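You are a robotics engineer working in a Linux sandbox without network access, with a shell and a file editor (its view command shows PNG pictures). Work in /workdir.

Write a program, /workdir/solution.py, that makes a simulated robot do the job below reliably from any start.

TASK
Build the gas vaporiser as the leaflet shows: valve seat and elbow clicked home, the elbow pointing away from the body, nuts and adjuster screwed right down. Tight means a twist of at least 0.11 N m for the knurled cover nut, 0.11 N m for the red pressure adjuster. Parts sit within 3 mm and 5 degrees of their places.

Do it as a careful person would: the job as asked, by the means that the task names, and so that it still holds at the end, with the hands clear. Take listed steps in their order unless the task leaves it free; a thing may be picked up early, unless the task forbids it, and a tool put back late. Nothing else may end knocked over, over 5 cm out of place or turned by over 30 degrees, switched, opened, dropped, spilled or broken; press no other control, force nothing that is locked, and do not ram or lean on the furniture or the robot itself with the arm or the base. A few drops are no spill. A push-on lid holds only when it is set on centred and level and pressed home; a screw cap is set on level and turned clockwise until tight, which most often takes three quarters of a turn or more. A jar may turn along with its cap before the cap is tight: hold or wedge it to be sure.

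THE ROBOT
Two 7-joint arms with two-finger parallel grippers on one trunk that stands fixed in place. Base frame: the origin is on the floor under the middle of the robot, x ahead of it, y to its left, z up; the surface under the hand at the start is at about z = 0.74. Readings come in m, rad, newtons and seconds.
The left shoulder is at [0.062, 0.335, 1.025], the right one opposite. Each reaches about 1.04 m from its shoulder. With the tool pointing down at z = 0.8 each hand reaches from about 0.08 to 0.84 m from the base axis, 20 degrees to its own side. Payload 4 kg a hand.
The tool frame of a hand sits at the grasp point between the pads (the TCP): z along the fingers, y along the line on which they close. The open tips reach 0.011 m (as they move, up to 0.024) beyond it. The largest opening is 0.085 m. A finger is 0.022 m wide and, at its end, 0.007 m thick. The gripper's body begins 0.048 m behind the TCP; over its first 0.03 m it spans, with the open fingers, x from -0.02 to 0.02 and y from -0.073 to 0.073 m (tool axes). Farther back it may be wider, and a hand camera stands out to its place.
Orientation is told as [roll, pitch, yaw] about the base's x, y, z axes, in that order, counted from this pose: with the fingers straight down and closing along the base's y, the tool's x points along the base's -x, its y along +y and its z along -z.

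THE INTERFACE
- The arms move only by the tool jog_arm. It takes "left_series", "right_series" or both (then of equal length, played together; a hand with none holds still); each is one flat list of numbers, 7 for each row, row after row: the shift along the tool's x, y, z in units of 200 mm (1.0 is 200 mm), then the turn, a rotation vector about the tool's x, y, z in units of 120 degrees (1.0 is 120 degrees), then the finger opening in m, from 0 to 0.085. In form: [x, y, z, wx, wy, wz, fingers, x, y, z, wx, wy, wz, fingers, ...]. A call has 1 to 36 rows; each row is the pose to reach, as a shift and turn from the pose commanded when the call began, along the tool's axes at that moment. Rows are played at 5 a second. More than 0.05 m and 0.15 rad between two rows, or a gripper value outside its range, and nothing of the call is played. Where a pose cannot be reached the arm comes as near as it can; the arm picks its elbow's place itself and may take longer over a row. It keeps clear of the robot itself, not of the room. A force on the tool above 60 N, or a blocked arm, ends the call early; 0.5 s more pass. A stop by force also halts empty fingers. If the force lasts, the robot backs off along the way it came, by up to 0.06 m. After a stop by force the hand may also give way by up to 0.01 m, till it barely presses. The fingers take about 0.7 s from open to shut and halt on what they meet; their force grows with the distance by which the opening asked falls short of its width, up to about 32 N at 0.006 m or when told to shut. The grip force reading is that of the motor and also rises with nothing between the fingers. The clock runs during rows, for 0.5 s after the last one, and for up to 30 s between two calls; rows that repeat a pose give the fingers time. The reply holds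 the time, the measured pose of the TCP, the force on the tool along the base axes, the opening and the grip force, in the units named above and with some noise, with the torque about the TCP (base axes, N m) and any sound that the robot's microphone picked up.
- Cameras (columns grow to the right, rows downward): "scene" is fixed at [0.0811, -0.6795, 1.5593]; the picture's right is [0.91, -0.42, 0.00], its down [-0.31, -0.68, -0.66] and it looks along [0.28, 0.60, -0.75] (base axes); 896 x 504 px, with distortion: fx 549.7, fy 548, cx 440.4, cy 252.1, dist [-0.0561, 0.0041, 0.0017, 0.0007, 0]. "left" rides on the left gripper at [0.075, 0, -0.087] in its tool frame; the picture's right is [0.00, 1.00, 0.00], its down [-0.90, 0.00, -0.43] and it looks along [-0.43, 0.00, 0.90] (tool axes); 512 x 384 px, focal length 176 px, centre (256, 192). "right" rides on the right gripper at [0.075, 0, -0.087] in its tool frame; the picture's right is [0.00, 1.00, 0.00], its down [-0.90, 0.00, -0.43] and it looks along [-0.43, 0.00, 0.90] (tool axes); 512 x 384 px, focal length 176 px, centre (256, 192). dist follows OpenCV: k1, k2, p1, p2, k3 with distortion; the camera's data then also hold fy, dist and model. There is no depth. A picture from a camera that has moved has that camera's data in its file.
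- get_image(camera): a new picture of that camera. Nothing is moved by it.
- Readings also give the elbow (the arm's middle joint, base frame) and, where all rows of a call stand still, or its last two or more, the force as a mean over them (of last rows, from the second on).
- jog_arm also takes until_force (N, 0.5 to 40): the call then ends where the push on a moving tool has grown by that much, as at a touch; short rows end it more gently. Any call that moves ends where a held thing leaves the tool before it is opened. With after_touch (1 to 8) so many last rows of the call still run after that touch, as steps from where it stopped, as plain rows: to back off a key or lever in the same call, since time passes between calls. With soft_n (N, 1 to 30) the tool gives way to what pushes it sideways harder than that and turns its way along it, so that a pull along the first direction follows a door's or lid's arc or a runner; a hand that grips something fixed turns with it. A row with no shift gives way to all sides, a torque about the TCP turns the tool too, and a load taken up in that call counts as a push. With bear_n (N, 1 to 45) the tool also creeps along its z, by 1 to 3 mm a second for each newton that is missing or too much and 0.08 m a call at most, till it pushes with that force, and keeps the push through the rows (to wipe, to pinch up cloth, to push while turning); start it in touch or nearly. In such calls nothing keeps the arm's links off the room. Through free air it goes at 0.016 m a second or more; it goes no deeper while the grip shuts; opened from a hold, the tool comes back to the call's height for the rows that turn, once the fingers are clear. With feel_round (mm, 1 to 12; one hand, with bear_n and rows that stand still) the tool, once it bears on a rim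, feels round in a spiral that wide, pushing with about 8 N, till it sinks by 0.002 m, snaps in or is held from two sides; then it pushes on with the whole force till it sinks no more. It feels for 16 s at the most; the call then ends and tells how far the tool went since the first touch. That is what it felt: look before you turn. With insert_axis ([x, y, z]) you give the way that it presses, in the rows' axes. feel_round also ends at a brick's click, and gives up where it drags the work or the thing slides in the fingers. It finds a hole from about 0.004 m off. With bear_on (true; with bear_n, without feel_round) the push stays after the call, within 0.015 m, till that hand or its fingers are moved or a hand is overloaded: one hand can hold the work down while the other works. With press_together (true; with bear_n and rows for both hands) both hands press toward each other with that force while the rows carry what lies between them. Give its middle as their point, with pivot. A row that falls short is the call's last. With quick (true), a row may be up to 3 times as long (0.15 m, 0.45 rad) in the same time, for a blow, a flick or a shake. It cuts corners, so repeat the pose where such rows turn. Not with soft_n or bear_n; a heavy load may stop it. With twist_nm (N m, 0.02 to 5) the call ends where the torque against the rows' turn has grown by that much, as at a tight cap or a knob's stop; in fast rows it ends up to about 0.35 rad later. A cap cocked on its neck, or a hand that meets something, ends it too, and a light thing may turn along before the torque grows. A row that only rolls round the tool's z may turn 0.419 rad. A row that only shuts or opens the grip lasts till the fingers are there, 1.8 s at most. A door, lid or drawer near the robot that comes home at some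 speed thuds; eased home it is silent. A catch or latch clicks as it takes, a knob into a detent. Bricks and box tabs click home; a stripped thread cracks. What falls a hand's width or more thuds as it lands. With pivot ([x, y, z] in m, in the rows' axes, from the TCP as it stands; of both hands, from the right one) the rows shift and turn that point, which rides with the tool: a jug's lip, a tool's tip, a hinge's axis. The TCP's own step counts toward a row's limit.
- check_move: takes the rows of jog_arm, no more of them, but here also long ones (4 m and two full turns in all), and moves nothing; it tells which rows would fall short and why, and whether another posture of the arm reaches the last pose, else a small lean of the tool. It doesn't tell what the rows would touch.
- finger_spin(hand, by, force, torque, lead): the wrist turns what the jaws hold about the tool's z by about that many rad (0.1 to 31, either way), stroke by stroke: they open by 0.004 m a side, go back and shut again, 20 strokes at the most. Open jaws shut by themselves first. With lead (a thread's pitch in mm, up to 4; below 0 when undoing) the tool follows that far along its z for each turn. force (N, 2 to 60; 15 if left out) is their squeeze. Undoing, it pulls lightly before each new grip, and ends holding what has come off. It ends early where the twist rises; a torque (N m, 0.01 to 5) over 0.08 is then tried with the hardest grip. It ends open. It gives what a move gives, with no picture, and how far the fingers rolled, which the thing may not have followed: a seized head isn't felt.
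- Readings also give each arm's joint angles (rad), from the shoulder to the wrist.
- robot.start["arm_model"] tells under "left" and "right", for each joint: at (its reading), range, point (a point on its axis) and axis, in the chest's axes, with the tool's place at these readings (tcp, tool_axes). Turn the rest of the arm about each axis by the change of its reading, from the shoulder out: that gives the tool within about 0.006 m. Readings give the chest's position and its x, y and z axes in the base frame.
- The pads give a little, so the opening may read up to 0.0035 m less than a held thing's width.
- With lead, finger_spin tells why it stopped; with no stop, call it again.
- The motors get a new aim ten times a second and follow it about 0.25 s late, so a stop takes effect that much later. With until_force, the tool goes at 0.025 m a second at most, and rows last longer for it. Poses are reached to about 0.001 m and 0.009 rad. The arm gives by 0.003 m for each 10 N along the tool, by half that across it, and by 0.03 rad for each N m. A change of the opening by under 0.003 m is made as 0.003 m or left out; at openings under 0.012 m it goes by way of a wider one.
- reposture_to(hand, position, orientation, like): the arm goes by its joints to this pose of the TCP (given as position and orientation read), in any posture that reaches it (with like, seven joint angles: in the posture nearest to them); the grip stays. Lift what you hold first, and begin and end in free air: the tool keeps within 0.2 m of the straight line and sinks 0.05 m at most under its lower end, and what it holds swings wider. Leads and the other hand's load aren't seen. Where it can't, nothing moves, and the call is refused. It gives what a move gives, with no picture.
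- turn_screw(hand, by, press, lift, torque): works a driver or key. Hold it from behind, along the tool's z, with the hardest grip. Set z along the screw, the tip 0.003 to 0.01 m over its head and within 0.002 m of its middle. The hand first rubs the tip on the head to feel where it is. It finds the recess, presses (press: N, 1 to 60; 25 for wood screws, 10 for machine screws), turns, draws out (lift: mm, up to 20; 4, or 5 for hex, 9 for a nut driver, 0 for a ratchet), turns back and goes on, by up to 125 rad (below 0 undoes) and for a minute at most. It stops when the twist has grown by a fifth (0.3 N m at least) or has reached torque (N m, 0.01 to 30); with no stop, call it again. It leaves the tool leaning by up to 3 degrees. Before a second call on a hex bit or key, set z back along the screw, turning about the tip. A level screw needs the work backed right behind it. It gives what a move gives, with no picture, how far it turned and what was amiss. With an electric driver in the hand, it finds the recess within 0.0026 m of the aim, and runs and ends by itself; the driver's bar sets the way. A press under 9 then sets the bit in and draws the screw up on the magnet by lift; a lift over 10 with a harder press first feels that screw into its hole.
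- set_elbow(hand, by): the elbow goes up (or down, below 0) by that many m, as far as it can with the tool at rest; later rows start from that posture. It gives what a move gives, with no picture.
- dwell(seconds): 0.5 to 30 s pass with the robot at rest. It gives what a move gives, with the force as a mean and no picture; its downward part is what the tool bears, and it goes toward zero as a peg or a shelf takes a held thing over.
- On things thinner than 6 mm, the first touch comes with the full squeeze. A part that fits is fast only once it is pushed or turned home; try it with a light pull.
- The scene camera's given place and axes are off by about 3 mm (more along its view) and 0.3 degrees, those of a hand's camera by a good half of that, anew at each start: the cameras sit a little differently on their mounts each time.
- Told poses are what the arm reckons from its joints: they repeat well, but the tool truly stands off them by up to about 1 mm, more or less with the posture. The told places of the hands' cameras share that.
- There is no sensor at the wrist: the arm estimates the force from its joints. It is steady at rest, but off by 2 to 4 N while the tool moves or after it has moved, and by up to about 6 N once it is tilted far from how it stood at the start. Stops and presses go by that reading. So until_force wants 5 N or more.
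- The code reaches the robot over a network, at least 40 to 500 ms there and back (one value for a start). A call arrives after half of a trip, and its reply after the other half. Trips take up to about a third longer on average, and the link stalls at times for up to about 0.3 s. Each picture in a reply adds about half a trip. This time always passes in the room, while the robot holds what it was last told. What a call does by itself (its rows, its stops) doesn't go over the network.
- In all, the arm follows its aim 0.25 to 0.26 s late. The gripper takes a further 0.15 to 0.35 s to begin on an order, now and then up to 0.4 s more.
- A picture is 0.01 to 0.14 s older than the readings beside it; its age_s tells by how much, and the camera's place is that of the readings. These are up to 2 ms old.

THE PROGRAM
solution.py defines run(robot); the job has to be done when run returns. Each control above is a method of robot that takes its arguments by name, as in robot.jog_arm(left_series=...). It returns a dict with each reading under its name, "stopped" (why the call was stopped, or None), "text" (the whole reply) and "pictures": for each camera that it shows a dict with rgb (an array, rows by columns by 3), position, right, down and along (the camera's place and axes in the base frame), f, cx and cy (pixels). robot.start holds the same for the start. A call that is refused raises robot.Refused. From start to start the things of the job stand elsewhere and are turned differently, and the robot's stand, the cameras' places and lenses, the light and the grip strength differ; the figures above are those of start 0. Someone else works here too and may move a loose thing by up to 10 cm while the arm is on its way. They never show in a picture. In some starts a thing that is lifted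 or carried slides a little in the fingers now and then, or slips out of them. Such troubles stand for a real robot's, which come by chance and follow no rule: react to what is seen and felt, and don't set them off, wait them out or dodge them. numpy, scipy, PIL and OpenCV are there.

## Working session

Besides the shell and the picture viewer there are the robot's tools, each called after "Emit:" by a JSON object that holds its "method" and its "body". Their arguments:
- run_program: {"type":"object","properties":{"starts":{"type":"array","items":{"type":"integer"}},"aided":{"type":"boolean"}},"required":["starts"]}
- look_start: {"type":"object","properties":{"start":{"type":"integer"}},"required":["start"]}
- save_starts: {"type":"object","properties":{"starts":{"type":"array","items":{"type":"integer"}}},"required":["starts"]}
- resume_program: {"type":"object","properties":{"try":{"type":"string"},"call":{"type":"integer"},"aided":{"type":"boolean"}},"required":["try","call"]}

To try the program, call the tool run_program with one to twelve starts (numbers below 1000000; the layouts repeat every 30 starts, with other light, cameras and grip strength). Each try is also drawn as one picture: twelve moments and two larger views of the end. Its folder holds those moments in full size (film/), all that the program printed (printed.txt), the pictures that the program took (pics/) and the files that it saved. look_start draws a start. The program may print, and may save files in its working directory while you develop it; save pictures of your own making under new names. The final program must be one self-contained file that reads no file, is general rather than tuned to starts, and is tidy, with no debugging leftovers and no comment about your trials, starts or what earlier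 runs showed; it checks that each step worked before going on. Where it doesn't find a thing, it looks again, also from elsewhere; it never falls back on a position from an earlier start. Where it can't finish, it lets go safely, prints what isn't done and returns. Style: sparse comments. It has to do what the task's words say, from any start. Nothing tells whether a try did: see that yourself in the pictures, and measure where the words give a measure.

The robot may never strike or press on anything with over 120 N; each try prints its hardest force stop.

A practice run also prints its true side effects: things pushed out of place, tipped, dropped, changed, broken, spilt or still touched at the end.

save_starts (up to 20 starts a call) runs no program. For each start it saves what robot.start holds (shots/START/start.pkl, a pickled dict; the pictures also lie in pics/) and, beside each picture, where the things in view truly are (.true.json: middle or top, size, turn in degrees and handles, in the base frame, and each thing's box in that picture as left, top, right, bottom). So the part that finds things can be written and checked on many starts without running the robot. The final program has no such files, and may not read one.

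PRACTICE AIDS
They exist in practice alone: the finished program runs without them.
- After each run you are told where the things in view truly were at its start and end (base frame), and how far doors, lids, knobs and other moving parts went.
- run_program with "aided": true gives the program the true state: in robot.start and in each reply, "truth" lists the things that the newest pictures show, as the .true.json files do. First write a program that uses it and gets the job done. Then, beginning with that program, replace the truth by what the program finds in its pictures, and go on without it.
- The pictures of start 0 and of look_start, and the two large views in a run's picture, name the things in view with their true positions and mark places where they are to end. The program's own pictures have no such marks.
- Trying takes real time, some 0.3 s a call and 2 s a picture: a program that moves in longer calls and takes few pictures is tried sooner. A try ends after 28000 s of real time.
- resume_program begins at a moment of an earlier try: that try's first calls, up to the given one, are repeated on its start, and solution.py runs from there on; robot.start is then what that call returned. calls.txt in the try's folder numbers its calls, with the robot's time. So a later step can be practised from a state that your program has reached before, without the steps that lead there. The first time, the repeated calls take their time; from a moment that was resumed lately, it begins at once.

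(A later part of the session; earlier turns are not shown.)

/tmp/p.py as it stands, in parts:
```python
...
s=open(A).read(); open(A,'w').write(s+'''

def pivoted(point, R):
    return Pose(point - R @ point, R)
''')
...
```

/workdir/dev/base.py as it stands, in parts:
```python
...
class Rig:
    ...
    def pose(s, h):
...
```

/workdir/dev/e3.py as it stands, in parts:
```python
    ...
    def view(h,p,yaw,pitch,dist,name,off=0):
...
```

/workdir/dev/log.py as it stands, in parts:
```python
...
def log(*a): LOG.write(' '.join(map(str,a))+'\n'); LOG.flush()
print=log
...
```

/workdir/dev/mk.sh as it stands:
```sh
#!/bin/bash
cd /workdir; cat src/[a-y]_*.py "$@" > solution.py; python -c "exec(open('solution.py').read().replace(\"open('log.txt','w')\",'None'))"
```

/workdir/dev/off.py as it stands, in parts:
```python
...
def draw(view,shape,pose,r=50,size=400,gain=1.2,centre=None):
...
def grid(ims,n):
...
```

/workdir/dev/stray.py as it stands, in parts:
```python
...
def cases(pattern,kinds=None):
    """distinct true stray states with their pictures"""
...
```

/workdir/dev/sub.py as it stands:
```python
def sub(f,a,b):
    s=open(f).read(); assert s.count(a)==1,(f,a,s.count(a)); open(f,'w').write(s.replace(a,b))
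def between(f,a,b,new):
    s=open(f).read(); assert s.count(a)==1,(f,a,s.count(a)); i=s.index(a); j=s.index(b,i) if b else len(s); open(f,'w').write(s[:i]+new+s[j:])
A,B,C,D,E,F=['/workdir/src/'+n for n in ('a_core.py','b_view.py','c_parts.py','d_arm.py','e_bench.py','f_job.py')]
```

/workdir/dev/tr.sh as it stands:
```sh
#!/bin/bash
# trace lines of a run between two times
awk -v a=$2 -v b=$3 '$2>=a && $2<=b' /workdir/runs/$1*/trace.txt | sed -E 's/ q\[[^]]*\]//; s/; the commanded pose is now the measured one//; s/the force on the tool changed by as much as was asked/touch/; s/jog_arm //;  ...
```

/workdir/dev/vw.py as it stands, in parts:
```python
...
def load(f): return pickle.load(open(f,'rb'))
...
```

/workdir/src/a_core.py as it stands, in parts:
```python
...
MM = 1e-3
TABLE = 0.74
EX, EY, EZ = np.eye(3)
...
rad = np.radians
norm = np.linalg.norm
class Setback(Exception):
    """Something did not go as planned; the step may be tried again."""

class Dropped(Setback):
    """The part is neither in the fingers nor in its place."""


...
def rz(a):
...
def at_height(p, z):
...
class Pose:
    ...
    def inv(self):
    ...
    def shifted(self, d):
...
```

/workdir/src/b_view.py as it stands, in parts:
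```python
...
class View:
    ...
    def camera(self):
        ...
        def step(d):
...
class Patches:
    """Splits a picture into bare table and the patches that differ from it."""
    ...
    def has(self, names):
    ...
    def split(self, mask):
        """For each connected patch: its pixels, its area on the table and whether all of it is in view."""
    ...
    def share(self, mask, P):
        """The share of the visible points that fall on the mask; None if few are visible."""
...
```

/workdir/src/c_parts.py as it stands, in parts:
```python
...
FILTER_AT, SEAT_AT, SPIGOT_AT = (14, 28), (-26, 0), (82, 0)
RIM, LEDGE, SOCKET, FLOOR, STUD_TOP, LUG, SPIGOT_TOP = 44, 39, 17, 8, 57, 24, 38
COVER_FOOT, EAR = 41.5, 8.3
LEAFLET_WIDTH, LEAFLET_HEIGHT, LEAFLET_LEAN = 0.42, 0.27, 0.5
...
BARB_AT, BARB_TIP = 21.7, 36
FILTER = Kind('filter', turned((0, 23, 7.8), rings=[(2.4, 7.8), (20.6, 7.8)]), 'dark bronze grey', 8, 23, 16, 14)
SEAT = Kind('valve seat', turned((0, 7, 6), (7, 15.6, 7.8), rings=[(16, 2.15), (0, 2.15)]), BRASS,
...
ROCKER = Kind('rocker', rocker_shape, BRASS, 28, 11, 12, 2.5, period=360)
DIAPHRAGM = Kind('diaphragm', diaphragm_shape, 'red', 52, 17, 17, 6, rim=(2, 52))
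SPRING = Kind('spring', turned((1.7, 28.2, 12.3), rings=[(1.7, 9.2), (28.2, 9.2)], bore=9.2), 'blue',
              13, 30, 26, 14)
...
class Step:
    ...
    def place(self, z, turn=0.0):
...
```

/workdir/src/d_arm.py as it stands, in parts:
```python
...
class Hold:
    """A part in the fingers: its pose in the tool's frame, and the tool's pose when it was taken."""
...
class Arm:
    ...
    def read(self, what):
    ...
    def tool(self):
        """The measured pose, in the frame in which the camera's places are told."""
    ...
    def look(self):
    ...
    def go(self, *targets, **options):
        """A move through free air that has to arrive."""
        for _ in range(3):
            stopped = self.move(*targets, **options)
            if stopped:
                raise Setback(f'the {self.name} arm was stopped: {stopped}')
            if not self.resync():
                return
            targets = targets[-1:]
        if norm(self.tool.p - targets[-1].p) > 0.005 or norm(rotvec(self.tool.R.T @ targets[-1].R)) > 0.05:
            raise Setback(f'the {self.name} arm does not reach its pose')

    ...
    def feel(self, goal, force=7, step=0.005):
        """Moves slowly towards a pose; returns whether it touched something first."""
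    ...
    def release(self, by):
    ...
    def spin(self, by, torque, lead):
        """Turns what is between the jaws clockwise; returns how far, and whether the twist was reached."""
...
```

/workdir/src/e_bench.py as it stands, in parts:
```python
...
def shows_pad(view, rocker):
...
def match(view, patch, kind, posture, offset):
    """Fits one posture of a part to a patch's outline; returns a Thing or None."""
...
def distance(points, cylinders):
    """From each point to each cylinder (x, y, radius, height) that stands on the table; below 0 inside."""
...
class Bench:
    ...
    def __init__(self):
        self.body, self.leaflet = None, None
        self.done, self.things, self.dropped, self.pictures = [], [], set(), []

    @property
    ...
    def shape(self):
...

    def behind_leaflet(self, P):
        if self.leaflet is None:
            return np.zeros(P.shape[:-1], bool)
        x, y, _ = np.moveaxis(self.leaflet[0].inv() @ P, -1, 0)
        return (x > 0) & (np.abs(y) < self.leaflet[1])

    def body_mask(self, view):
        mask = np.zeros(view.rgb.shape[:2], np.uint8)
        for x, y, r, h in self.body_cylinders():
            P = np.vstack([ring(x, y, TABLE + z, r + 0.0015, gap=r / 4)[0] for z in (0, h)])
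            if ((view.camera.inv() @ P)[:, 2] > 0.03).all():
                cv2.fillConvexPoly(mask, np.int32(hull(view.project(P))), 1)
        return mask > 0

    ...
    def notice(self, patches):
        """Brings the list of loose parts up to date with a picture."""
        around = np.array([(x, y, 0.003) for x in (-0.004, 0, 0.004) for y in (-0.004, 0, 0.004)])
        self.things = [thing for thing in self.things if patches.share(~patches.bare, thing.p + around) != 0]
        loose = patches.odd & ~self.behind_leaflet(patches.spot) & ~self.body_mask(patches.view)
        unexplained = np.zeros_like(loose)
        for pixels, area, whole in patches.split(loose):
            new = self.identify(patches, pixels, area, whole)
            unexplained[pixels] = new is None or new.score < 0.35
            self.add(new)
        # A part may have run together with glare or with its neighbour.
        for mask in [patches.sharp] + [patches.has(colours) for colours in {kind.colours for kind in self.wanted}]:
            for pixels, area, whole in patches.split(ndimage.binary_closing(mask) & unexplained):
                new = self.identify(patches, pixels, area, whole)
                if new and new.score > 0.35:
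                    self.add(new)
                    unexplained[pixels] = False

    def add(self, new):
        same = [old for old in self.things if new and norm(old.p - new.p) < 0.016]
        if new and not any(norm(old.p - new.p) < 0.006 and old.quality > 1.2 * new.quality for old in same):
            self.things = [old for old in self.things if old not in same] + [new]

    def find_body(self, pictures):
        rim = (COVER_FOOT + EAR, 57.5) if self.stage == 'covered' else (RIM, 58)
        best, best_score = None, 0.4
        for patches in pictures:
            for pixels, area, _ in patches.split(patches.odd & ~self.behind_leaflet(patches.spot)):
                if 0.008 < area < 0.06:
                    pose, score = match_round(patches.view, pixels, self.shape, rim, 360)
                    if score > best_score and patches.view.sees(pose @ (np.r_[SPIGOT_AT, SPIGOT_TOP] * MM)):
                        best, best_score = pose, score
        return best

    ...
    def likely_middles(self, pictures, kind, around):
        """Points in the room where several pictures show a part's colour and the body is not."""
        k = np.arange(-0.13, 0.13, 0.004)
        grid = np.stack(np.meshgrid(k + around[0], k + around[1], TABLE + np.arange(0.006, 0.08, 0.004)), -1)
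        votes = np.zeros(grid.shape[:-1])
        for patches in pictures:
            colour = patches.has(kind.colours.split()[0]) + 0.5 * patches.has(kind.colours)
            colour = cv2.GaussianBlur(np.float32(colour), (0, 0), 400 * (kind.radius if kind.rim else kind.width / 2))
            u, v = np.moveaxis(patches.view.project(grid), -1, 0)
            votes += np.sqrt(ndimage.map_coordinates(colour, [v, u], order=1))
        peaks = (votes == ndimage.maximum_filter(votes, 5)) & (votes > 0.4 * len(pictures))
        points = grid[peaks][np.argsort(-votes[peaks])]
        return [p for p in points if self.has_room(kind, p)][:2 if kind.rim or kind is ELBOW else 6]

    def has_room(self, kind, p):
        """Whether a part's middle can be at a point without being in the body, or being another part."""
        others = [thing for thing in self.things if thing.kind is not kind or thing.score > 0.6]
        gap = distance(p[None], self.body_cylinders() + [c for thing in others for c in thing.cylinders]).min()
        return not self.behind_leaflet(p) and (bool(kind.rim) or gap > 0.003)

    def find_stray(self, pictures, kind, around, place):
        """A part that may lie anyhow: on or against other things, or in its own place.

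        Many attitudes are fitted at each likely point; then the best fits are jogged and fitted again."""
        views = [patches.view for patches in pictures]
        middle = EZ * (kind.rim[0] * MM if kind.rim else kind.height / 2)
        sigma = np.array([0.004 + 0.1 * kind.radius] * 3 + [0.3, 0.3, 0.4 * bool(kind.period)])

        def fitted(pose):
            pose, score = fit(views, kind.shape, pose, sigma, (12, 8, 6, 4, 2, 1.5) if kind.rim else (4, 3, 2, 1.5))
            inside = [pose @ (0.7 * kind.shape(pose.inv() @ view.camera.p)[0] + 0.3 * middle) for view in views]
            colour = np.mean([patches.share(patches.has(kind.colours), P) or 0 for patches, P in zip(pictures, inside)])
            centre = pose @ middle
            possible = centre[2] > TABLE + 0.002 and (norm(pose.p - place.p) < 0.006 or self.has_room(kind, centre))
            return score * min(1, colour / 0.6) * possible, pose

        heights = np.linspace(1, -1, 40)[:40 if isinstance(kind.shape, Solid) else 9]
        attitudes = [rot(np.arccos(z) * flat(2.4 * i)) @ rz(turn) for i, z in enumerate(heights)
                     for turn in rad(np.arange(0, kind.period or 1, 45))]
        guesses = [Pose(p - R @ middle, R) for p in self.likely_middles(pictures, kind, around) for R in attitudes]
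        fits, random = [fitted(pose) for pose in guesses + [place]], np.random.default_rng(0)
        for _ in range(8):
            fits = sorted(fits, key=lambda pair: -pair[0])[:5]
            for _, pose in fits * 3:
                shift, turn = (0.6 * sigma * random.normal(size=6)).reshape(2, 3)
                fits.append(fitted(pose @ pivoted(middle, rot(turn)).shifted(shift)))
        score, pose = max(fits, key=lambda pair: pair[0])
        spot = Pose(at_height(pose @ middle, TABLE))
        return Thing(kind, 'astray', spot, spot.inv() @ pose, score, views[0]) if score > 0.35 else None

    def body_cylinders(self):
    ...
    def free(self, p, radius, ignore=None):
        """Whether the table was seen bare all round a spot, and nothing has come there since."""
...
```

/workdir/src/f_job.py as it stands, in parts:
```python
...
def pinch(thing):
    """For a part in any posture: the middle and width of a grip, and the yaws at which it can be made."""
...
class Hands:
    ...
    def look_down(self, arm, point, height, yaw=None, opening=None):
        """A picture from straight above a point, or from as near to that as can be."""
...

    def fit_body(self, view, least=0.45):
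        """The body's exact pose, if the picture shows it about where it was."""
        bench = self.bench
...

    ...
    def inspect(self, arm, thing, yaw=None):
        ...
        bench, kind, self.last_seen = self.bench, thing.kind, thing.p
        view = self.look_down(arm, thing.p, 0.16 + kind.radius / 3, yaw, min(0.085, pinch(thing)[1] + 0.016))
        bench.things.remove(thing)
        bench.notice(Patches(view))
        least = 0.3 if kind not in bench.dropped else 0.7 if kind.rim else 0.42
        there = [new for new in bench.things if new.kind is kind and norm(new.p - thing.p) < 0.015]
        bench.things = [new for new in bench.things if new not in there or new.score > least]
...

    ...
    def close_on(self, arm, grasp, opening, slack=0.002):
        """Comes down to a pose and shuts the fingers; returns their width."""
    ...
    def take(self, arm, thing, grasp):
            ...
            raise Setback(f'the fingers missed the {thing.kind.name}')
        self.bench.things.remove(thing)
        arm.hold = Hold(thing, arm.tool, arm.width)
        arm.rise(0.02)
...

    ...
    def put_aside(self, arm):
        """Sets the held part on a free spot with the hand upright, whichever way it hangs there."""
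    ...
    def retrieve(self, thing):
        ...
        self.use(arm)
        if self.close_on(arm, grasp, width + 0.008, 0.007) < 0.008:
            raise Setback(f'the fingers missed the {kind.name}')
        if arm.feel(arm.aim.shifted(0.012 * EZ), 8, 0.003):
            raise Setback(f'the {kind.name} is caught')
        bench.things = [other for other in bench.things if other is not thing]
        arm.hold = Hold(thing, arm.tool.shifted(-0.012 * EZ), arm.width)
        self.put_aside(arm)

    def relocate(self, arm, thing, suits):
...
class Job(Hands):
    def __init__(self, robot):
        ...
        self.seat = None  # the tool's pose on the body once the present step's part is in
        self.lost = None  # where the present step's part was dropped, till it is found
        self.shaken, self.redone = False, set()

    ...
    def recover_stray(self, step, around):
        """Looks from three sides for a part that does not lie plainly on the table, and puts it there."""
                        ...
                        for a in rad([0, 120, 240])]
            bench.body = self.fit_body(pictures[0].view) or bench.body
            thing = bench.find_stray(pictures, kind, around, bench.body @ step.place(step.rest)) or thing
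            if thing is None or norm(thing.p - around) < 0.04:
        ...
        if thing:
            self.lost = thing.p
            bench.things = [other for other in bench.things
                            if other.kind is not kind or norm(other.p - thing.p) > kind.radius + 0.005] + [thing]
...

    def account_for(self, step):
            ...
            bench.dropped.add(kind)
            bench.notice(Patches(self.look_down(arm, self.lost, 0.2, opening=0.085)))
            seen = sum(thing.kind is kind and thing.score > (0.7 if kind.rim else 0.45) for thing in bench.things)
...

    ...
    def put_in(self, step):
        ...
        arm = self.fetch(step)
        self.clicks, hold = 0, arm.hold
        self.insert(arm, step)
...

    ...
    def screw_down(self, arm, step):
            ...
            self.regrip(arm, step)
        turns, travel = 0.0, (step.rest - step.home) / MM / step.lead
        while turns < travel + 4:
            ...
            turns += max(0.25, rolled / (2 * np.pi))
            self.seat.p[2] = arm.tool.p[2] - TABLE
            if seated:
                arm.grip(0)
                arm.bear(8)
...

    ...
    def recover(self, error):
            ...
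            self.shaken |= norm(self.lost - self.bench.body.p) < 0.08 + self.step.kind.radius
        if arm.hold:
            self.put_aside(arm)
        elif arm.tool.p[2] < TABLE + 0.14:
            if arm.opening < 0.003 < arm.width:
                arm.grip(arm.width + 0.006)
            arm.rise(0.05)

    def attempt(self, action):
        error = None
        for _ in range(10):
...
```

View /workdir/v/a.png

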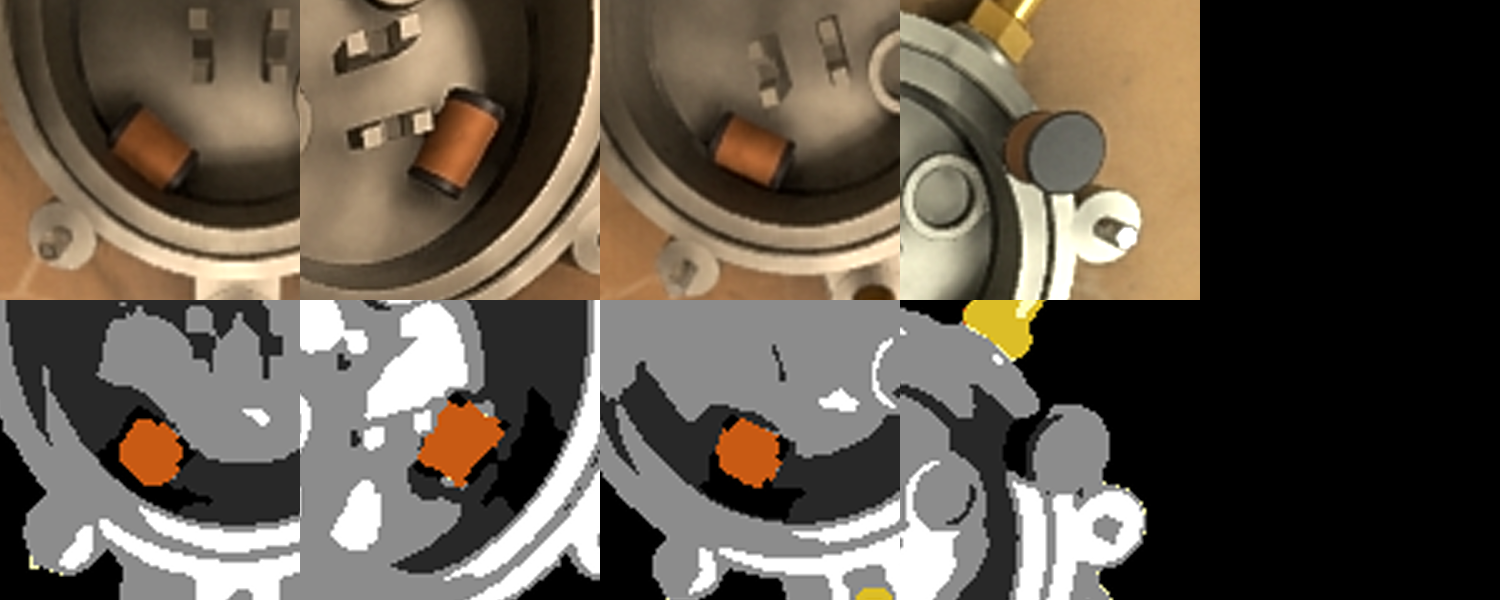

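```bash
cd /workdir; for r in runs/018*; do echo $r; grep -n 'above 60\|over 60\|blocked\|too high\|overload' $r/trace.txt | head -3 | cut -c1-60; grep -c 'was stopped' $r/log.txt;  grep -m2 'was stopped' $r/log.txt | cut -c1-200; done
```

```text
runs/018_start1
1
Trying again: the right arm was stopped: stopped in row 1 (right hand): the held thing left the tool; the commanded pose is now the measured one
runs/018_start2
3
Trying again: the right arm was stopped: stopped in row 3 (right hand): the held thing left the tool; the commanded pose is now the measured one
Trying again: the right arm was stopped: stopped in row 3 (right hand): the held thing left the tool; the commanded pose is now the measured one
runs/018_start4
0
runs/018_start5
1333:1779 3863.6 nut jog_arm {} left [0.58, -0.0801, 0.8129]
11
Trying again: the right arm was stopped: stopped in row 3 (right hand): the held thing left the tool; the commanded pose is now the measured one
Trying again: the left arm was stopped: stopped in row 3 (left hand): the held thing left the tool; the commanded pose is now the measured one
```

```bash
cd /workdir; grep 'was stopped' runs/018_start5/log.txt | cut -c14-150 | uniq -c; bash dev/tr.sh 018_start5 3845 3880 190; echo; grep -n -B6 -m1 'held thing left' runs/018_start2/trace.txt | sed -E 's/ q\[[^]]*\]//' | cut -c1-210
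```

```text
      1  the right arm was stopped: stopped in row 3 (right hand): the held thing left the tool; the commanded pose is now the measured one
      1  the left arm was stopped: stopped in row 3 (left hand): the held thing left the tool; the commanded pose is now the measured one
      1  the left arm was stopped: stopped in row 2 (left hand): the arm was blocked (hand on something outside); the commanded pose is now the m
      1  the left arm was stopped: stopped in row 2 (left hand): the force on the tool passed its limit at 69 N (the readings are from after the 
      1  the left arm was stopped: stopped in row 2 (left hand): the force on the tool passed its limit at 68 N (the readings are from after the 
      1  the left arm was stopped: stopped in row 1 (left hand): the force on the tool passed its limit at 74 N (the readings are from after the 
      1  the left arm was stopped: stopped in row 2 (left hand): the force on the tool passed its limit at 69 N (the readings are from after the 
      1  the left arm was stopped: stopped in row 2 (left hand): the force on the tool passed its limit at 71 N (the readings are from after the 
      1  the left arm was stopped: stopped in row 1 (left hand): the force on the tool passed its limit at 75 N (the readings are from after the 
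      1  the left arm was stopped: stopped in row 2 (left hand): the force on the tool passed its limit at 72 N (the readings are from after the 
      1 ut the left arm was stopped: stopped in row 2 (left hand): the force on the tool passed its limit at 72 N (the readings are from after th
1771 3849.8 nut left [0.3828,0.0836,0.8555] [0.003,-0.002,2.356] F[0.4,0.5,-2.3] w0.0852 | 
1772 3851.8 nut left [0.5616,0.0656,0.8553] [0.002,-0.002,2.878] F[0.2,1.8,-1.7] w0.0288 | 
1773 3854.1 nut {'until_force': 8} left [0.5615,0.0654,0.8248] [0.002,0.0,2.876] F[0.9,0.5,-1.5] w0.0288 | 
1774 3855.5 nut left [0.5615,0.0652,0.8252] [0.002,0.002,2.885] F[1.0,-0.2,-0.7] w0.0192 | 
1775 3857.4 nut {'until_force': 8} left [0.5608,0.0654,0.8348] [0.006,0.0,2.885] F[0.1,0.3,-7.3] w0.0184 | 
1776 3858.6 nut left [0.5606,0.0653,0.8472] [0.007,0.002,2.885] F[-0.9,-0.9,-9.1] w0.0188 |  || inhand (1.4 -0.2 24.2) tilt 11 z [0.814,0.832]
1777 3860.3 nut left [0.5757,-0.0747,0.8475] [-0.004,-0.003,2.885] F[1.5,0.8,-7.0] w0.0188 |  || inhand (1.4 0.1 23.5) tilt 11 z [0.814,0.833]
1778 3861.8 nut left [0.5788,-0.0802,0.8109] [-0.003,0.021,2.873] F[-0.6,-0.1,21.3] w0.0188 |  || inhand (4.1 -0.3 9.0) tilt 11 z [0.793,0.811]
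1779 3863.6 nut left [0.58,-0.0801,0.8129] [0.004,0.023,2.878] F[-0.7,3.8,0.3] w0.018 | stops so far: 1 / stopped in row 2 (left hand): the arm was blocked (hand on something outside) || inh
1780 3864.9 nut left [0.5799,-0.0804,0.8201] [0.012,0.021,2.876] F[-0.9,2.2,-7.6] w0.0188 | stops so far: 1 || inhand (4.2 0.4 9.2) tilt 4 z [0.804,0.819]
1781 3866.1 nut left [0.5801,-0.0811,0.8243] [-0.002,0.024,2.876] F[0.1,2.5,-9.8] w0.0188 | stops so far: 1 || inhand (3.8 -0.1 9.4) tilt 7 z [0.807,0.823]
1782 3867.2 nut left [0.5751,-0.0747,0.8238] [-0.009,0.004,2.876] F[0.8,0.5,-8.3] w0.0188 | stops so far: 1 || inhand (4.1 0.3 8.8) tilt 7 z [0.807,0.823]
1783 3868.7 nut left [0.5769,-0.0759,0.8083] [-0.01,0.015,2.877] F[-5.1,5.4,18.6] w0.018 | stops so far: 1 || inhand (3.2 0.3 6.3) tilt 0 z [0.796,0.809]
1784 3870.0 nut left [0.5774,-0.0764,0.8082] [-0.009,0.009,2.881] F[-10.0,9.1,43.5] w0.018 | stops so far: 1 || inhand (3.6 -0.3 6.2) tilt 1 z [0.795,0.809]
1785 3871.3 nut left [0.5785,-0.0764,0.8084] [-0.016,0.004,2.883] F[-0.4,3.1,-1.0] w0.018 | stops so far: 2,the hardest at 69 N / stopped in row 2 (left hand): the force on the tool passed i
1786 3872.5 nut left [0.5786,-0.0776,0.8222] [-0.009,0.009,2.881] F[0.2,2.0,-8.2] w0.0184 | stops so far: 2,the hardest at 69 N || inhand (3.3 -0.4 6.2) tilt 7 z [0.807,0.824]
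1787 3873.6 nut left [0.575,-0.0744,0.8232] [0.005,0.005,2.881] F[1.3,0.0,-7.8] w0.0184 | stops so far: 2,the hardest at 69 N || inhand (4.0 -0.5 6.2) tilt 8 z [0.808,0.825]
1788 3874.9 nut left [0.5759,-0.0761,0.8081] [-0.005,0.012,2.883] F[-6.3,6.4,18.9] w0.018 | stops so far: 2,the hardest at 69 N || inhand (4.1 -0.1 6.2) tilt 0 z [0.796,0.809]
1789 3876.2 nut left [0.5763,-0.0768,0.808] [-0.009,0.012,2.888] F[-11.9,10.1,44.7] w0.018 | stops so far: 2,the hardest at 69 N || inhand (3.8 0.3 6.0) tilt 1 z [0.796,0.809]
1790 3877.5 nut left [0.5775,-0.0773,0.8083] [-0.012,0.006,2.888] F[0.5,1.5,-5.8] w0.018 | stops so far: 3,the hardest at 69 N / stopped in row 2 (left hand): the force on the tool passed it
1791 3878.7 nut left [0.5777,-0.0769,0.8218] [-0.005,0.007,2.889] F[1.1,2.2,-9.3] w0.0184 | stops so far: 3,the hardest at 69 N || inhand (3.4 0.3 6.8) tilt 7 z [0.807,0.824]
1792 3879.8 nut left [0.5781,-0.0774,0.8246] [-0.009,0.012,2.888] F[1.6,1.4,-10.9] w0.0184 | stops so far: 3,the hardest at 69 N || inhand (3.8 -0.3 6.6) tilt 9 z [0.809,0.827]

128-173 414.6 valve_seat jog_arm {} right [0.313, -0.3018, 0.8475] [0.0, 0.0, -1.571] F[1.0, 1.6, -0.2] w0.0853 | 
129-175 417.2 valve_seat jog_arm {} right [0.2833, -0.2525, 0.8477] [0.0, -0.005, -1.049] F[1.1, 1.2, 0.6] w0.0853 | 
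130-177 419.3 valve_seat jog_arm {} right [0.2986, -0.3197, 0.8471] [0.002, 0.003, -0.782] F[0.9, 2.0, 1.2] w0.0853 | 
131-179 434.0 valve_seat jog_arm {} right [0.4007, -0.2516, 0.8254] [-0.005, 0.245, -2.881] F[0.2, 0.3, 0.4] w0.0284 | 
132-180 436.8 valve_seat jog_arm {'until_force': 8} right [0.4, -0.2513, 0.7758] [-0.003, 0.245, -2.876] F[-1.3, 0.4, 1.4] w0.0284 | 
133-181 438.4 valve_seat jog_arm {} right [0.3997, -0.2514, 0.7768] [-0.003, 0.244, -2.887] F[-0.1, -0.1, 5.1] w0.0 | 
134:182 439.4 valve_seat jog_arm {} right [0.3999, -0.2511, 0.8107] [-0.003, 0.244, -2.885] F[-0.9, 1.6, 1.2] w0.0 | stopped in row 3 (right hand): the held thing left the tool; the commanded pose is now the me
```

```bash
cd /workdir; cat > /tmp/h.py <<'EOF'
exec(open('/workdir/dev/off.py').read())
import collections
H=collections.defaultdict(list)
for r in sorted(glob.glob('/workdir/runs/01[678]*')):
    for l in open(r+'/log.txt'):
        m=re.match(r'\s+body v(\d+) d\((.*)\) (\S+) s(\S+)',l)
        if not m: continue
        d=pickle.load(open(f'{r}/views/{int(m[1]):03d}.pkl','rb'))
        T=[t for t in d['truth'] if 'body' in t['name']]
        if not T: continue
        b=Pose(*d['body']); dd=np.array(m[2].split(),float)*MM
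        new=Pose(b.p+dd,rz(rad(float(m[3])))@b.R)
        err=norm((new@(0.003,0.0115,0))[:2]-T[0]['centre'][:2])/MM
        by='insert' if d['by'][-1]=='insert' or d['by'][-2]=='insert' else 'stray' if 'recover_stray' in d['by'] or '<listcomp>' in d['by'] else 'sits' if 'sits' in d['by'][-2:] else 'other'
        H[(by,err<3.5)].append(float(m[4]))
for k,v in sorted(H.items()): print(k,len(v),np.percentile(v,[0,2,10,50,90,100]).round(2))
EOF
python /tmp/h.py
```

```text
('insert', np.False_) 5 [0.63 0.63 0.63 0.66 0.73 0.76]
('insert', np.True_) 223 [0.52 0.55 0.65 0.73 0.94 0.97]
('other', np.False_) 55 [0.19 0.2  0.41 0.64 0.66 0.97]
('other', np.True_) 222 [0.5  0.51 0.52 0.9  0.96 0.99]
('sits', np.True_) 64 [0.46 0.52 0.76 0.9  0.94 0.97]
('stray', np.False_) 36 [0.   0.   0.23 0.36 0.48 0.98]
('stray', np.True_) 97 [0.   0.   0.   0.8  0.92 0.99]
```

```bash
cd /workdir; cat > /tmp/e.py <<'EOF'
exec(open('/workdir/dev/sub.py').read())
sub(C,"'dark bronze grey', 8","'bronze dark grey', 8")
between(E,"    def behind_leaflet(self, P):","    def body_mask",'''    def behind_leaflet(self, P, eye):
        """Which points stand behind the leaflet or are hidden by it."""
        if self.leaflet is None:
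            return np.zeros(P.shape[:-1], bool)
        P, eye = self.leaflet[0].inv() @ P, self.leaflet[0].inv() @ eye
        depth, ahead = P[..., 0] - LEAFLET_LEAN * P[..., 2], max(LEAFLET_LEAN * eye[2] - eye[0], 0)
        crossing = eye[1] + (P[..., 1] - eye[1]) * ahead / np.maximum(ahead + depth, 1e-6)
        return (depth > 0) & (np.minimum(np.abs(P[..., 1]), np.abs(crossing)) < self.leaflet[1])

    def before_leaflet(self, patches):
        return patches.odd & ~self.behind_leaflet(patches.spot, patches.view.camera.p)

''')
sub(E,"loose = patches.odd & ~self.behind_leaflet(patches.spot) & ~self","loose = self.before_leaflet(patches) & ~self")
sub(E,"patches.split(patches.odd & ~self.behind_leaflet(patches.spot))","patches.split(self.before_leaflet(patches))")
sub(E,"        return not self.behind_leaflet(p) and (bool(kind.rim) or gap > 0.003)",
"""        missed = any(norm(p - other) < 0.005 for other in self.missed)
        return not missed and not self.behind_leaflet(p, p) and (bool(kind.rim) or gap > 0.003)""")
sub(E,"self.done, self.things, self.dropped, self.pictures = [], [], set(), []",
"self.done, self.things, self.dropped, self.pictures = [], [], set(), []\n        self.missed = []  # where the fingers found nothing although a part seemed to be there")
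between(E,"            colour = np.mean([patches.share(patches.has(kind.colours), P)","        heights = np.linspace",
'''            main, any_colour = (np.mean([patches.share(patches.has(names), P) or 0 for patches, P in zip(pictures, inside)])
                                for names in (kind.colours.split()[0], kind.colours))
            centre = pose @ middle
            possible = centre[2] > TABLE + 0.002 and (norm(pose.p - place.p) < 0.006 or self.has_room(kind, centre))
            possible &= solid or pose.R[2, 2] > 0.5
            possible &= kind is not ROCKER or sum(shows_pad(view, pose) for view in views) > 1
            return score * min(1, any_colour / 0.6) * min(1, main / 0.2) * possible, pose

''')
sub(E,"        views = [patches.view for patches in pictures]\n","        views, solid = [patches.view for patches in pictures], isinstance(kind.shape, Solid)\n")
sub(E,"heights = np.linspace(1, -1, 40)[:40 if isinstance(kind.shape, Solid) else 9]","heights = np.linspace(1, -1, 40) if solid else np.linspace(1, 0.55, 24 if kind is DIAPHRAGM else 9)")
EOF
python /tmp/e.py; (python dev/t12.py '018_start[12]' > /tmp/a.txt &  python dev/t12.py '018_start[45]' > /tmp/b.txt; wait); cat /tmp/a.txt /tmp/b.txt
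```

```text
018_start1 v18 filter    true[ 27 -25  18] t90 | s0.67 err1 t85 11s
018_start1 v33 filter    true[ 15 -18  18] t90 | s0.82 err2 t93 11s
018_start1 v51 filter    true[ -2 -32  18] t90 | s0.75 err1 t94 11s
018_start1 v87 diaphragm true[-80 -92  31] t27 | s0.92 err2 t27 6s
018_start1 v116 cover     true[-98  33  52] t32 | s0.74 err2 t32 11s
018_start1 v323 adjuster  true[40  6 53] t60 | s0.74 err2 t62 5s
018_start2 v30 valve sea true[19  9 18] t180 | s0.86 err0 t177 12s
018_start2 v71 rocker    true[-158   19    5] t0 | s0.54 err158 t43 at[-9 52 47] 14s
018_start2 v128 diaphragm true[24 72 43] t46 |  6s
018_start2 v153 diaphragm true[ 12 104  30] t26 | s0.93 err1 t26 5s
018_start2 v168 spring    true[-30 -10  57] t4 | s0.63 err4 t18 9s
018_start4 v18 filter    true[19 50 55] t0 |  11s
018_start4 v40 valve sea true[-11  -2  24] t58 | s0.72 err2 t55 11s
018_start4 v59 rocker    true[-11  29  29] t46 | s0.90 err1 t45 14s
018_start4 v63 rocker    true[-15  27  20] t12 | s0.69 err12 t12 at[-5 33 20] 13s
018_start4 v102 diaphragm true[-39  72  44] t49 | s0.83 err2 t48 6s
018_start4 v106 diaphragm true[-39  83  39] t39 | s0.87 err2 t39 7s
018_start4 v113 diaphragm true[-43 100  31] t27 | s0.91 err1 t27 7s
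018_start4 v130 spring    true[ 65 150  13] t90 | s0.44 err4 t76 6s
018_start4 v149 spring se true[24 31 48] t0 | s0.92 err1 t1 12s
018_start4 v164 cover     true[-142  -55   32] t9 | s0.84 err1 t9 10s
018_start4 v178 nut       true[-11  34  58] t18 | s0.86 err1 t19 10s
018_start4 v211 adjuster  true[-28 -23  61] t0 | s0.82 err1 t2 5s
018_start5 v20 filter    true[114 102   8] t90 | s0.77 err1 t93 12s
018_start5 v80 valve sea true[-11  11   8] t0 | s0.38 err106 t102 at[-50 109  19] 11s
018_start5 v137 rocker    true[45 40  5] t0 | s0.51 err150 t41 at[  66 -108   18] 13s
018_start5 v153 diaphragm true[-27 -67  46] t52 | s0.36 err23 t27 at[-21 -45  51] 5s
018_start5 v167 spring    true[-25 -14  54] t92 | s0.75 err2 t92 4s
018_start5 v192 cover     true[-96 -32  51] t35 | s0.73 err1 t34 11s
018_start5 v298 nut       true[ 344 -200    6] t0 |  3s
018_start5 v434 nut       true[-39 -21  47] t0 | s0.63 err52 t66 at[-78 -26  11] 11s
018_start5 v441 nut       true[39  8 50] t90 | s0.48 err41 t3 at[46 45 67] 7s
018_start5 v563 elbow     true[-110 -215   16] t135 | s0.77 err12 t136 at[-112 -203   18] 15s
```

```bash
cd /workdir; cat > /tmp/v.py <<'EOF'
exec(open('/workdir/dev/stray.py').read())
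ims=[]
for run,s,V,b,kind,t in cases('018_start[25]',['diaphragm']):
    if t['tilt']<40: continue
    P=[Patches(v) for v in V]; c=np.array(t['centre'])
    print(run,[np.round((p-c)/MM) for p in b.likely_middles(P,kind,s['around'])])
    r=b.find_stray(P,kind,s['around'],Pose(*s['place']))
    ims+=[draw(v,r and kind.shape,r and r.pose,r=110,size=330,centre=c) for v in V]
cv2.imwrite('/workdir/v/a.png',grid(ims,3))
EOF
python /tmp/v.py
```

```text
018_start2 [array([-20., -29.,  -1.]), array([-24.,  23.,   3.])]
018_start5 [array([ 30., -14.,  20.])]
```

View /workdir/v/a.png

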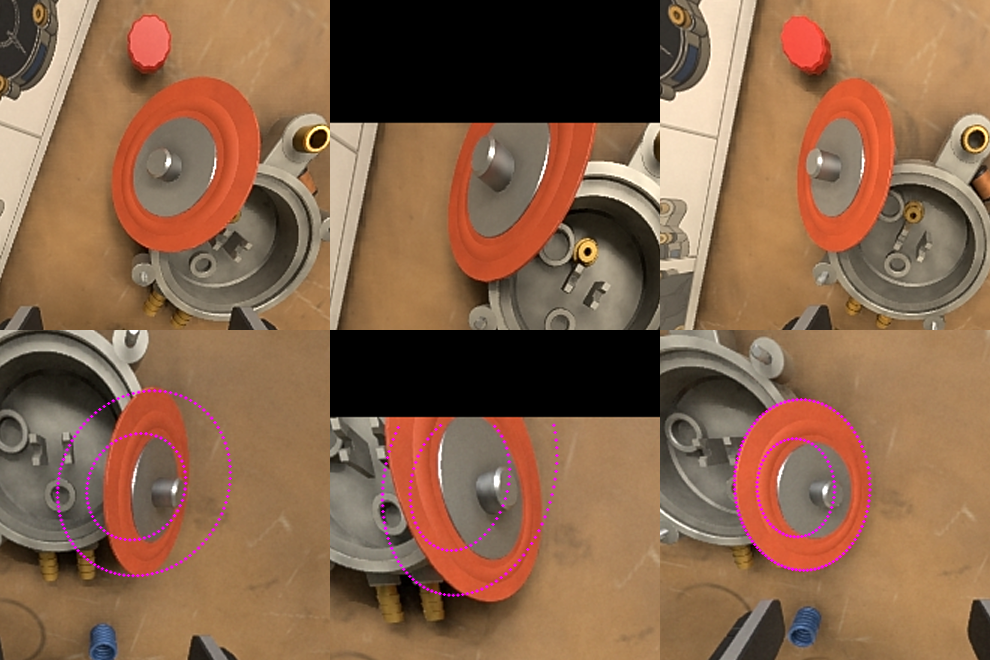

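```bash
cd /workdir; cat > /tmp/e.py <<'EOF'
exec(open('/workdir/dev/sub.py').read())
sub(E,"colour = patches.has(kind.colours.split()[0]) + 0.5 * patches.has(kind.colours)","colour = ndimage.binary_fill_holes(patches.has(kind.colours.split()[0])) + 0.5 * patches.has(kind.colours)")
sub(E,"24 if kind is DIAPHRAGM else 9)","16 if kind is DIAPHRAGM else 9)")
sub(E,"if score > 0.35 else None","if score > (0.4 if kind is SPRING else 0.55) else None")

sub(F,"def fit_body(self, view, least=0.45):","def fit_body(self, view, least=0.5):")
sub(F,'''        if self.close_on(arm, grasp, width + 0.008, 0.007) < 0.008:
            raise Setback(f'the fingers missed the {kind.name}')
        if arm.feel(arm.aim.shifted(0.012 * EZ), 8, 0.003):
            raise Setback(f'the {kind.name} is caught')
''','''        if self.close_on(arm, grasp, width + 0.008, 0.007) < 0.008:
            bench.missed.append(centre)
            raise Setback(f'the fingers missed the {kind.name}')
        start, on_body = arm.aim, not kind.rim and distance(centre, bench.body_cylinders()).min() < 0.012
        if arm.feel(start.shifted(0.012 * EZ), 8, 0.003) or (on_body and not self.fit_body(arm.look(), 0.35)):
            arm.feel(start, 6, 0.003)
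            raise Setback(f'the {kind.name} is caught')
''')
sub(F,"arm.hold = Hold(thing, arm.tool.shifted(-0.012 * EZ), arm.width)","arm.hold = Hold(thing, start, arm.width)")
sub(F,'''            bench.body = self.fit_body(pictures[0].view) or bench.body
''','''            bench.body = self.fit_body(pictures[0].view) or bench.find_body(pictures, 0.6) or bench.body
''')
sub(E,'''    def find_body(self, pictures):
        rim = (COVER_FOOT + EAR, 57.5) if self.stage == 'covered' else (RIM, 58)
        best, best_score = None, 0.4
''','''    def find_body(self, pictures, best_score=0.4):
        best, rim = None, (COVER_FOOT + EAR, 57.5) if self.stage == 'covered' else (RIM, 58)
''')
EOF
python /tmp/e.py; python dev/t12.py '018*' diaphragm
```

```text
018_start1 v87 diaphragm true[-80 -92  31] t27 | s0.92 err2 t27 6s
018_start2 v128 diaphragm true[24 72 43] t46 | s0.86 err1 t45 5s
018_start2 v153 diaphragm true[ 12 104  30] t26 | s0.93 err1 t26 5s
018_start4 v102 diaphragm true[-39  72  44] t49 | s0.82 err2 t48 6s
018_start4 v106 diaphragm true[-39  83  39] t39 | s0.87 err2 t39 6s
018_start4 v113 diaphragm true[-43 100  31] t27 | s0.91 err1 t27 6s
018_start5 v153 diaphragm true[-27 -67  46] t52 | s0.89 err1 t51 6s
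```

```bash
cd /workdir; for r in runs/017_start[02]; do grep -E 'finger_spin' $r/trace.txt | sed -E 's/.*(nut|adjuster) finger_spin .*torque.: ([0-9.]+).*(left|right) \[[-0-9.]+, [-0-9.]+, ([0-9.]+)\].*rolled: ([-0-9.]+).*/\1 \2 \4 \5/' | awk '{printf "%s ", $3"/"$4; if($2==0.13) print $1}'; done; grep -A12 '== .* nut' runs/017_start0/log.txt | sed -n 1,22p | cut -c1-200
```

```text
0.822/12.566 0.8212/12.566 0.8193/12.566 0.8194/0.209 0.8194/0.017 nut
0.8225/12.566 0.8215/12.566 0.8201/12.566 0.8202/0.035 0.8202/0.017 nut
0.8209/12.566 0.8195/12.566 0.8175/11.903 0.8173/0.017 nut
0.8221/12.566 0.82/12.566 0.8193/12.095 0.8193/0.017 nut
0.8599/12.566 0.8579/12.235 0.8581/0.017 adjuster
0.8229/12.566 0.8216/12.566 0.8203/12.566 0.8203/0.035 0.8203/0.0 nut
0.8235/12.566 0.8222/12.566 0.8194/12.566 0.8195/0.209 0.8174/0.017 nut
0.8203/12.566 0.8188/12.566 0.8175/12.566 0.8176/0.035 0.8155/0.017 nut
0.8213/12.566 0.8201/12.566 0.8188/12.566 0.8188/0.035 0.8171/0.017 nut
0.8591/12.566 0.8564/12.095 0.8567/0.017 adjuster
== 337.3 nut
  inspect right nut upright [ 0.376 -0.206] s0.68 v50 err(-1.2 0.2) tilt0
    hand v51 (-0.3 0.0 28.0) d(0.3 -0.1) s0.61
    body v52 d(-0.1 0.3 0.3) 0.3 s0.78
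    hand v52 (-0.3 -0.1 28.0) d(0.3 0.0) s0.74
    hand v53 (-0.3 -0.1 28.0) d(0.3 0.1) s0.71
    body v53 d(-0.2 -0.2 -0.2) -0.1 s0.90
    foot (45.7 46.2 55.8) True
      418.9 finger_spin  0.08 fingers rolled: 12.566 / strokes: 6 | body 178 0.74 nut -127 0.794
      477.2 finger_spin  0.08 fingers rolled: 12.566 / strokes: 6 | body 178 0.74 nut -115 0.792
      535.9 finger_spin  0.08 fingers rolled: 12.566 / strokes: 6 | body 178 0.74 nut -115 0.79
      548.3 finger_spin  0.08 fingers rolled: 0.209 / strokes: 2 / stopped: TWIST | body 178 0.74 nut -137 0.79
      567.5 finger_spin  0.13 fingers rolled: 0.017 / strokes: 2 / stopped: TWIST | body 177 0.74 nut -150 0.79
== 568.8 nut
  inspect right nut upright [ 0.257 -0.066] s0.67 v54 err(-0.9 0.4) tilt0
    hand v55 (-0.1 0.0 27.6) d(0.4 -0.1) s0.69
    body v56 d(-0.5 -0.7 0.2) -0.4 s0.78
    hand v56 (-0.1 -0.1 27.6) d(0.6 -0.2) s0.75
    hand v57 (-0.1 -0.1 27.6) d(0.7 -0.0) s0.63
    body v57 d(2.4 0.1 0.3) 0.3 s0.71
    foot (-46.1 -46.6 56.1) True
      650.4 finger_spin  0.08 fingers rolled: 12.566 / strokes: 6 | body 177 0.74 nut 49 0.794
```

```bash
cd /workdir; cat > /tmp/e.py <<'EOF'
exec(open('/workdir/dev/sub.py').read())
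sub(E,"    def add(self, new):",'''    def forget(self, thing):
        self.things = [other for other in self.things if other is not thing]

    def add(self, new):''')
sub(F,'''        view = self.look_down(arm, thing.p, 0.16 + kind.radius / 3, yaw, min(0.085, pinch(thing)[1] + 0.016))
        bench.things.remove(thing)
''','''        try:
            view = self.look_down(arm, thing.p, 0.16 + kind.radius / 3, yaw, min(0.085, pinch(thing)[1] + 0.016))
        finally:
            bench.forget(thing)
''')
sub(F,"        self.bench.things.remove(thing)\n","        self.bench.forget(thing)\n")
sub(F,"        bench.things = [other for other in bench.things if other is not thing]\n        arm.hold","        bench.forget(thing)\n        arm.hold")
sub(F,"            self.lost = thing.p\n","            self.lost = around if self.lost is None else self.lost\n")
sub(F,'''                bench.things = [other for other in bench.things if other is not thing]
        return thing
''','''                bench.forget(thing)
        self.lost = None
        return thing
''')
between(F,"            bench.notice(Patches(self.look_down(arm, self.lost, 0.2, opening=0.085)))","            self.lost = None\n        if self.shaken",
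'''            known = [thing.p for thing in bench.things]
            bench.notice(Patches(self.look_down(arm, self.lost, 0.2, opening=0.085)))
            if not any(thing.kind is kind and thing.score > (0.7 if kind.rim else 0.45)
                       and all(norm(thing.p - p) > 0.005 for p in known) for thing in bench.things):
                self.recover_stray(step, self.lost)
''')
sub(F,'''        if arm.hold:
            self.put_aside(arm)
        elif arm.tool''','''        if arm.hold:
            self.lost = None
            try:
                self.put_aside(arm)
            except Blocked:
                self.lost = at_height(arm.tool.p, TABLE)
                arm.release(0.008)
                raise
        elif arm.tool''')
sub(A,'''class Dropped(Setback):''','''class Blocked(Setback):
    """The hand met something on a way that should have been free."""


class Dropped(Setback):''')
sub(D,"raise Setback(f'the {self.name} arm was stopped: {stopped}')","raise Blocked(f'the {self.name} arm was stopped: {stopped}')")
between(F,"        turns, travel = 0.0,","            self.seat.p[2] =",'''        travel = (step.rest - step.home) / MM / step.lead
        limit = max(self.turns, travel) + 4
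        while self.turns < limit:
            rolled, seated = arm.spin(4 * np.pi, 0.08, step.lead)
            self.turns += max(0.25, rolled / (2 * np.pi))
''')
sub(F,'''            if seated:
''','''            if seated and self.turns < travel - 2.5:
                raise Setback(f'the {step.kind.name} jams before it is down')
            if seated:
''')
sub(F,"self.clicks, hold = 0, arm.hold","self.clicks, self.turns, hold = 0, 0.0, arm.hold")
sub(F,"self.shaken, self.redone = False, set()","self.shaken, self.redone, self.turns = False, set(), 0.0")
sub(C,"RIM, LEDGE, SOCKET, FLOOR,","RIM, LEDGE, SOCKET, FLOOR,")
EOF
python /tmp/e.py; bash dev/mk.sh dev/log.py
```

```text
(no output)
```

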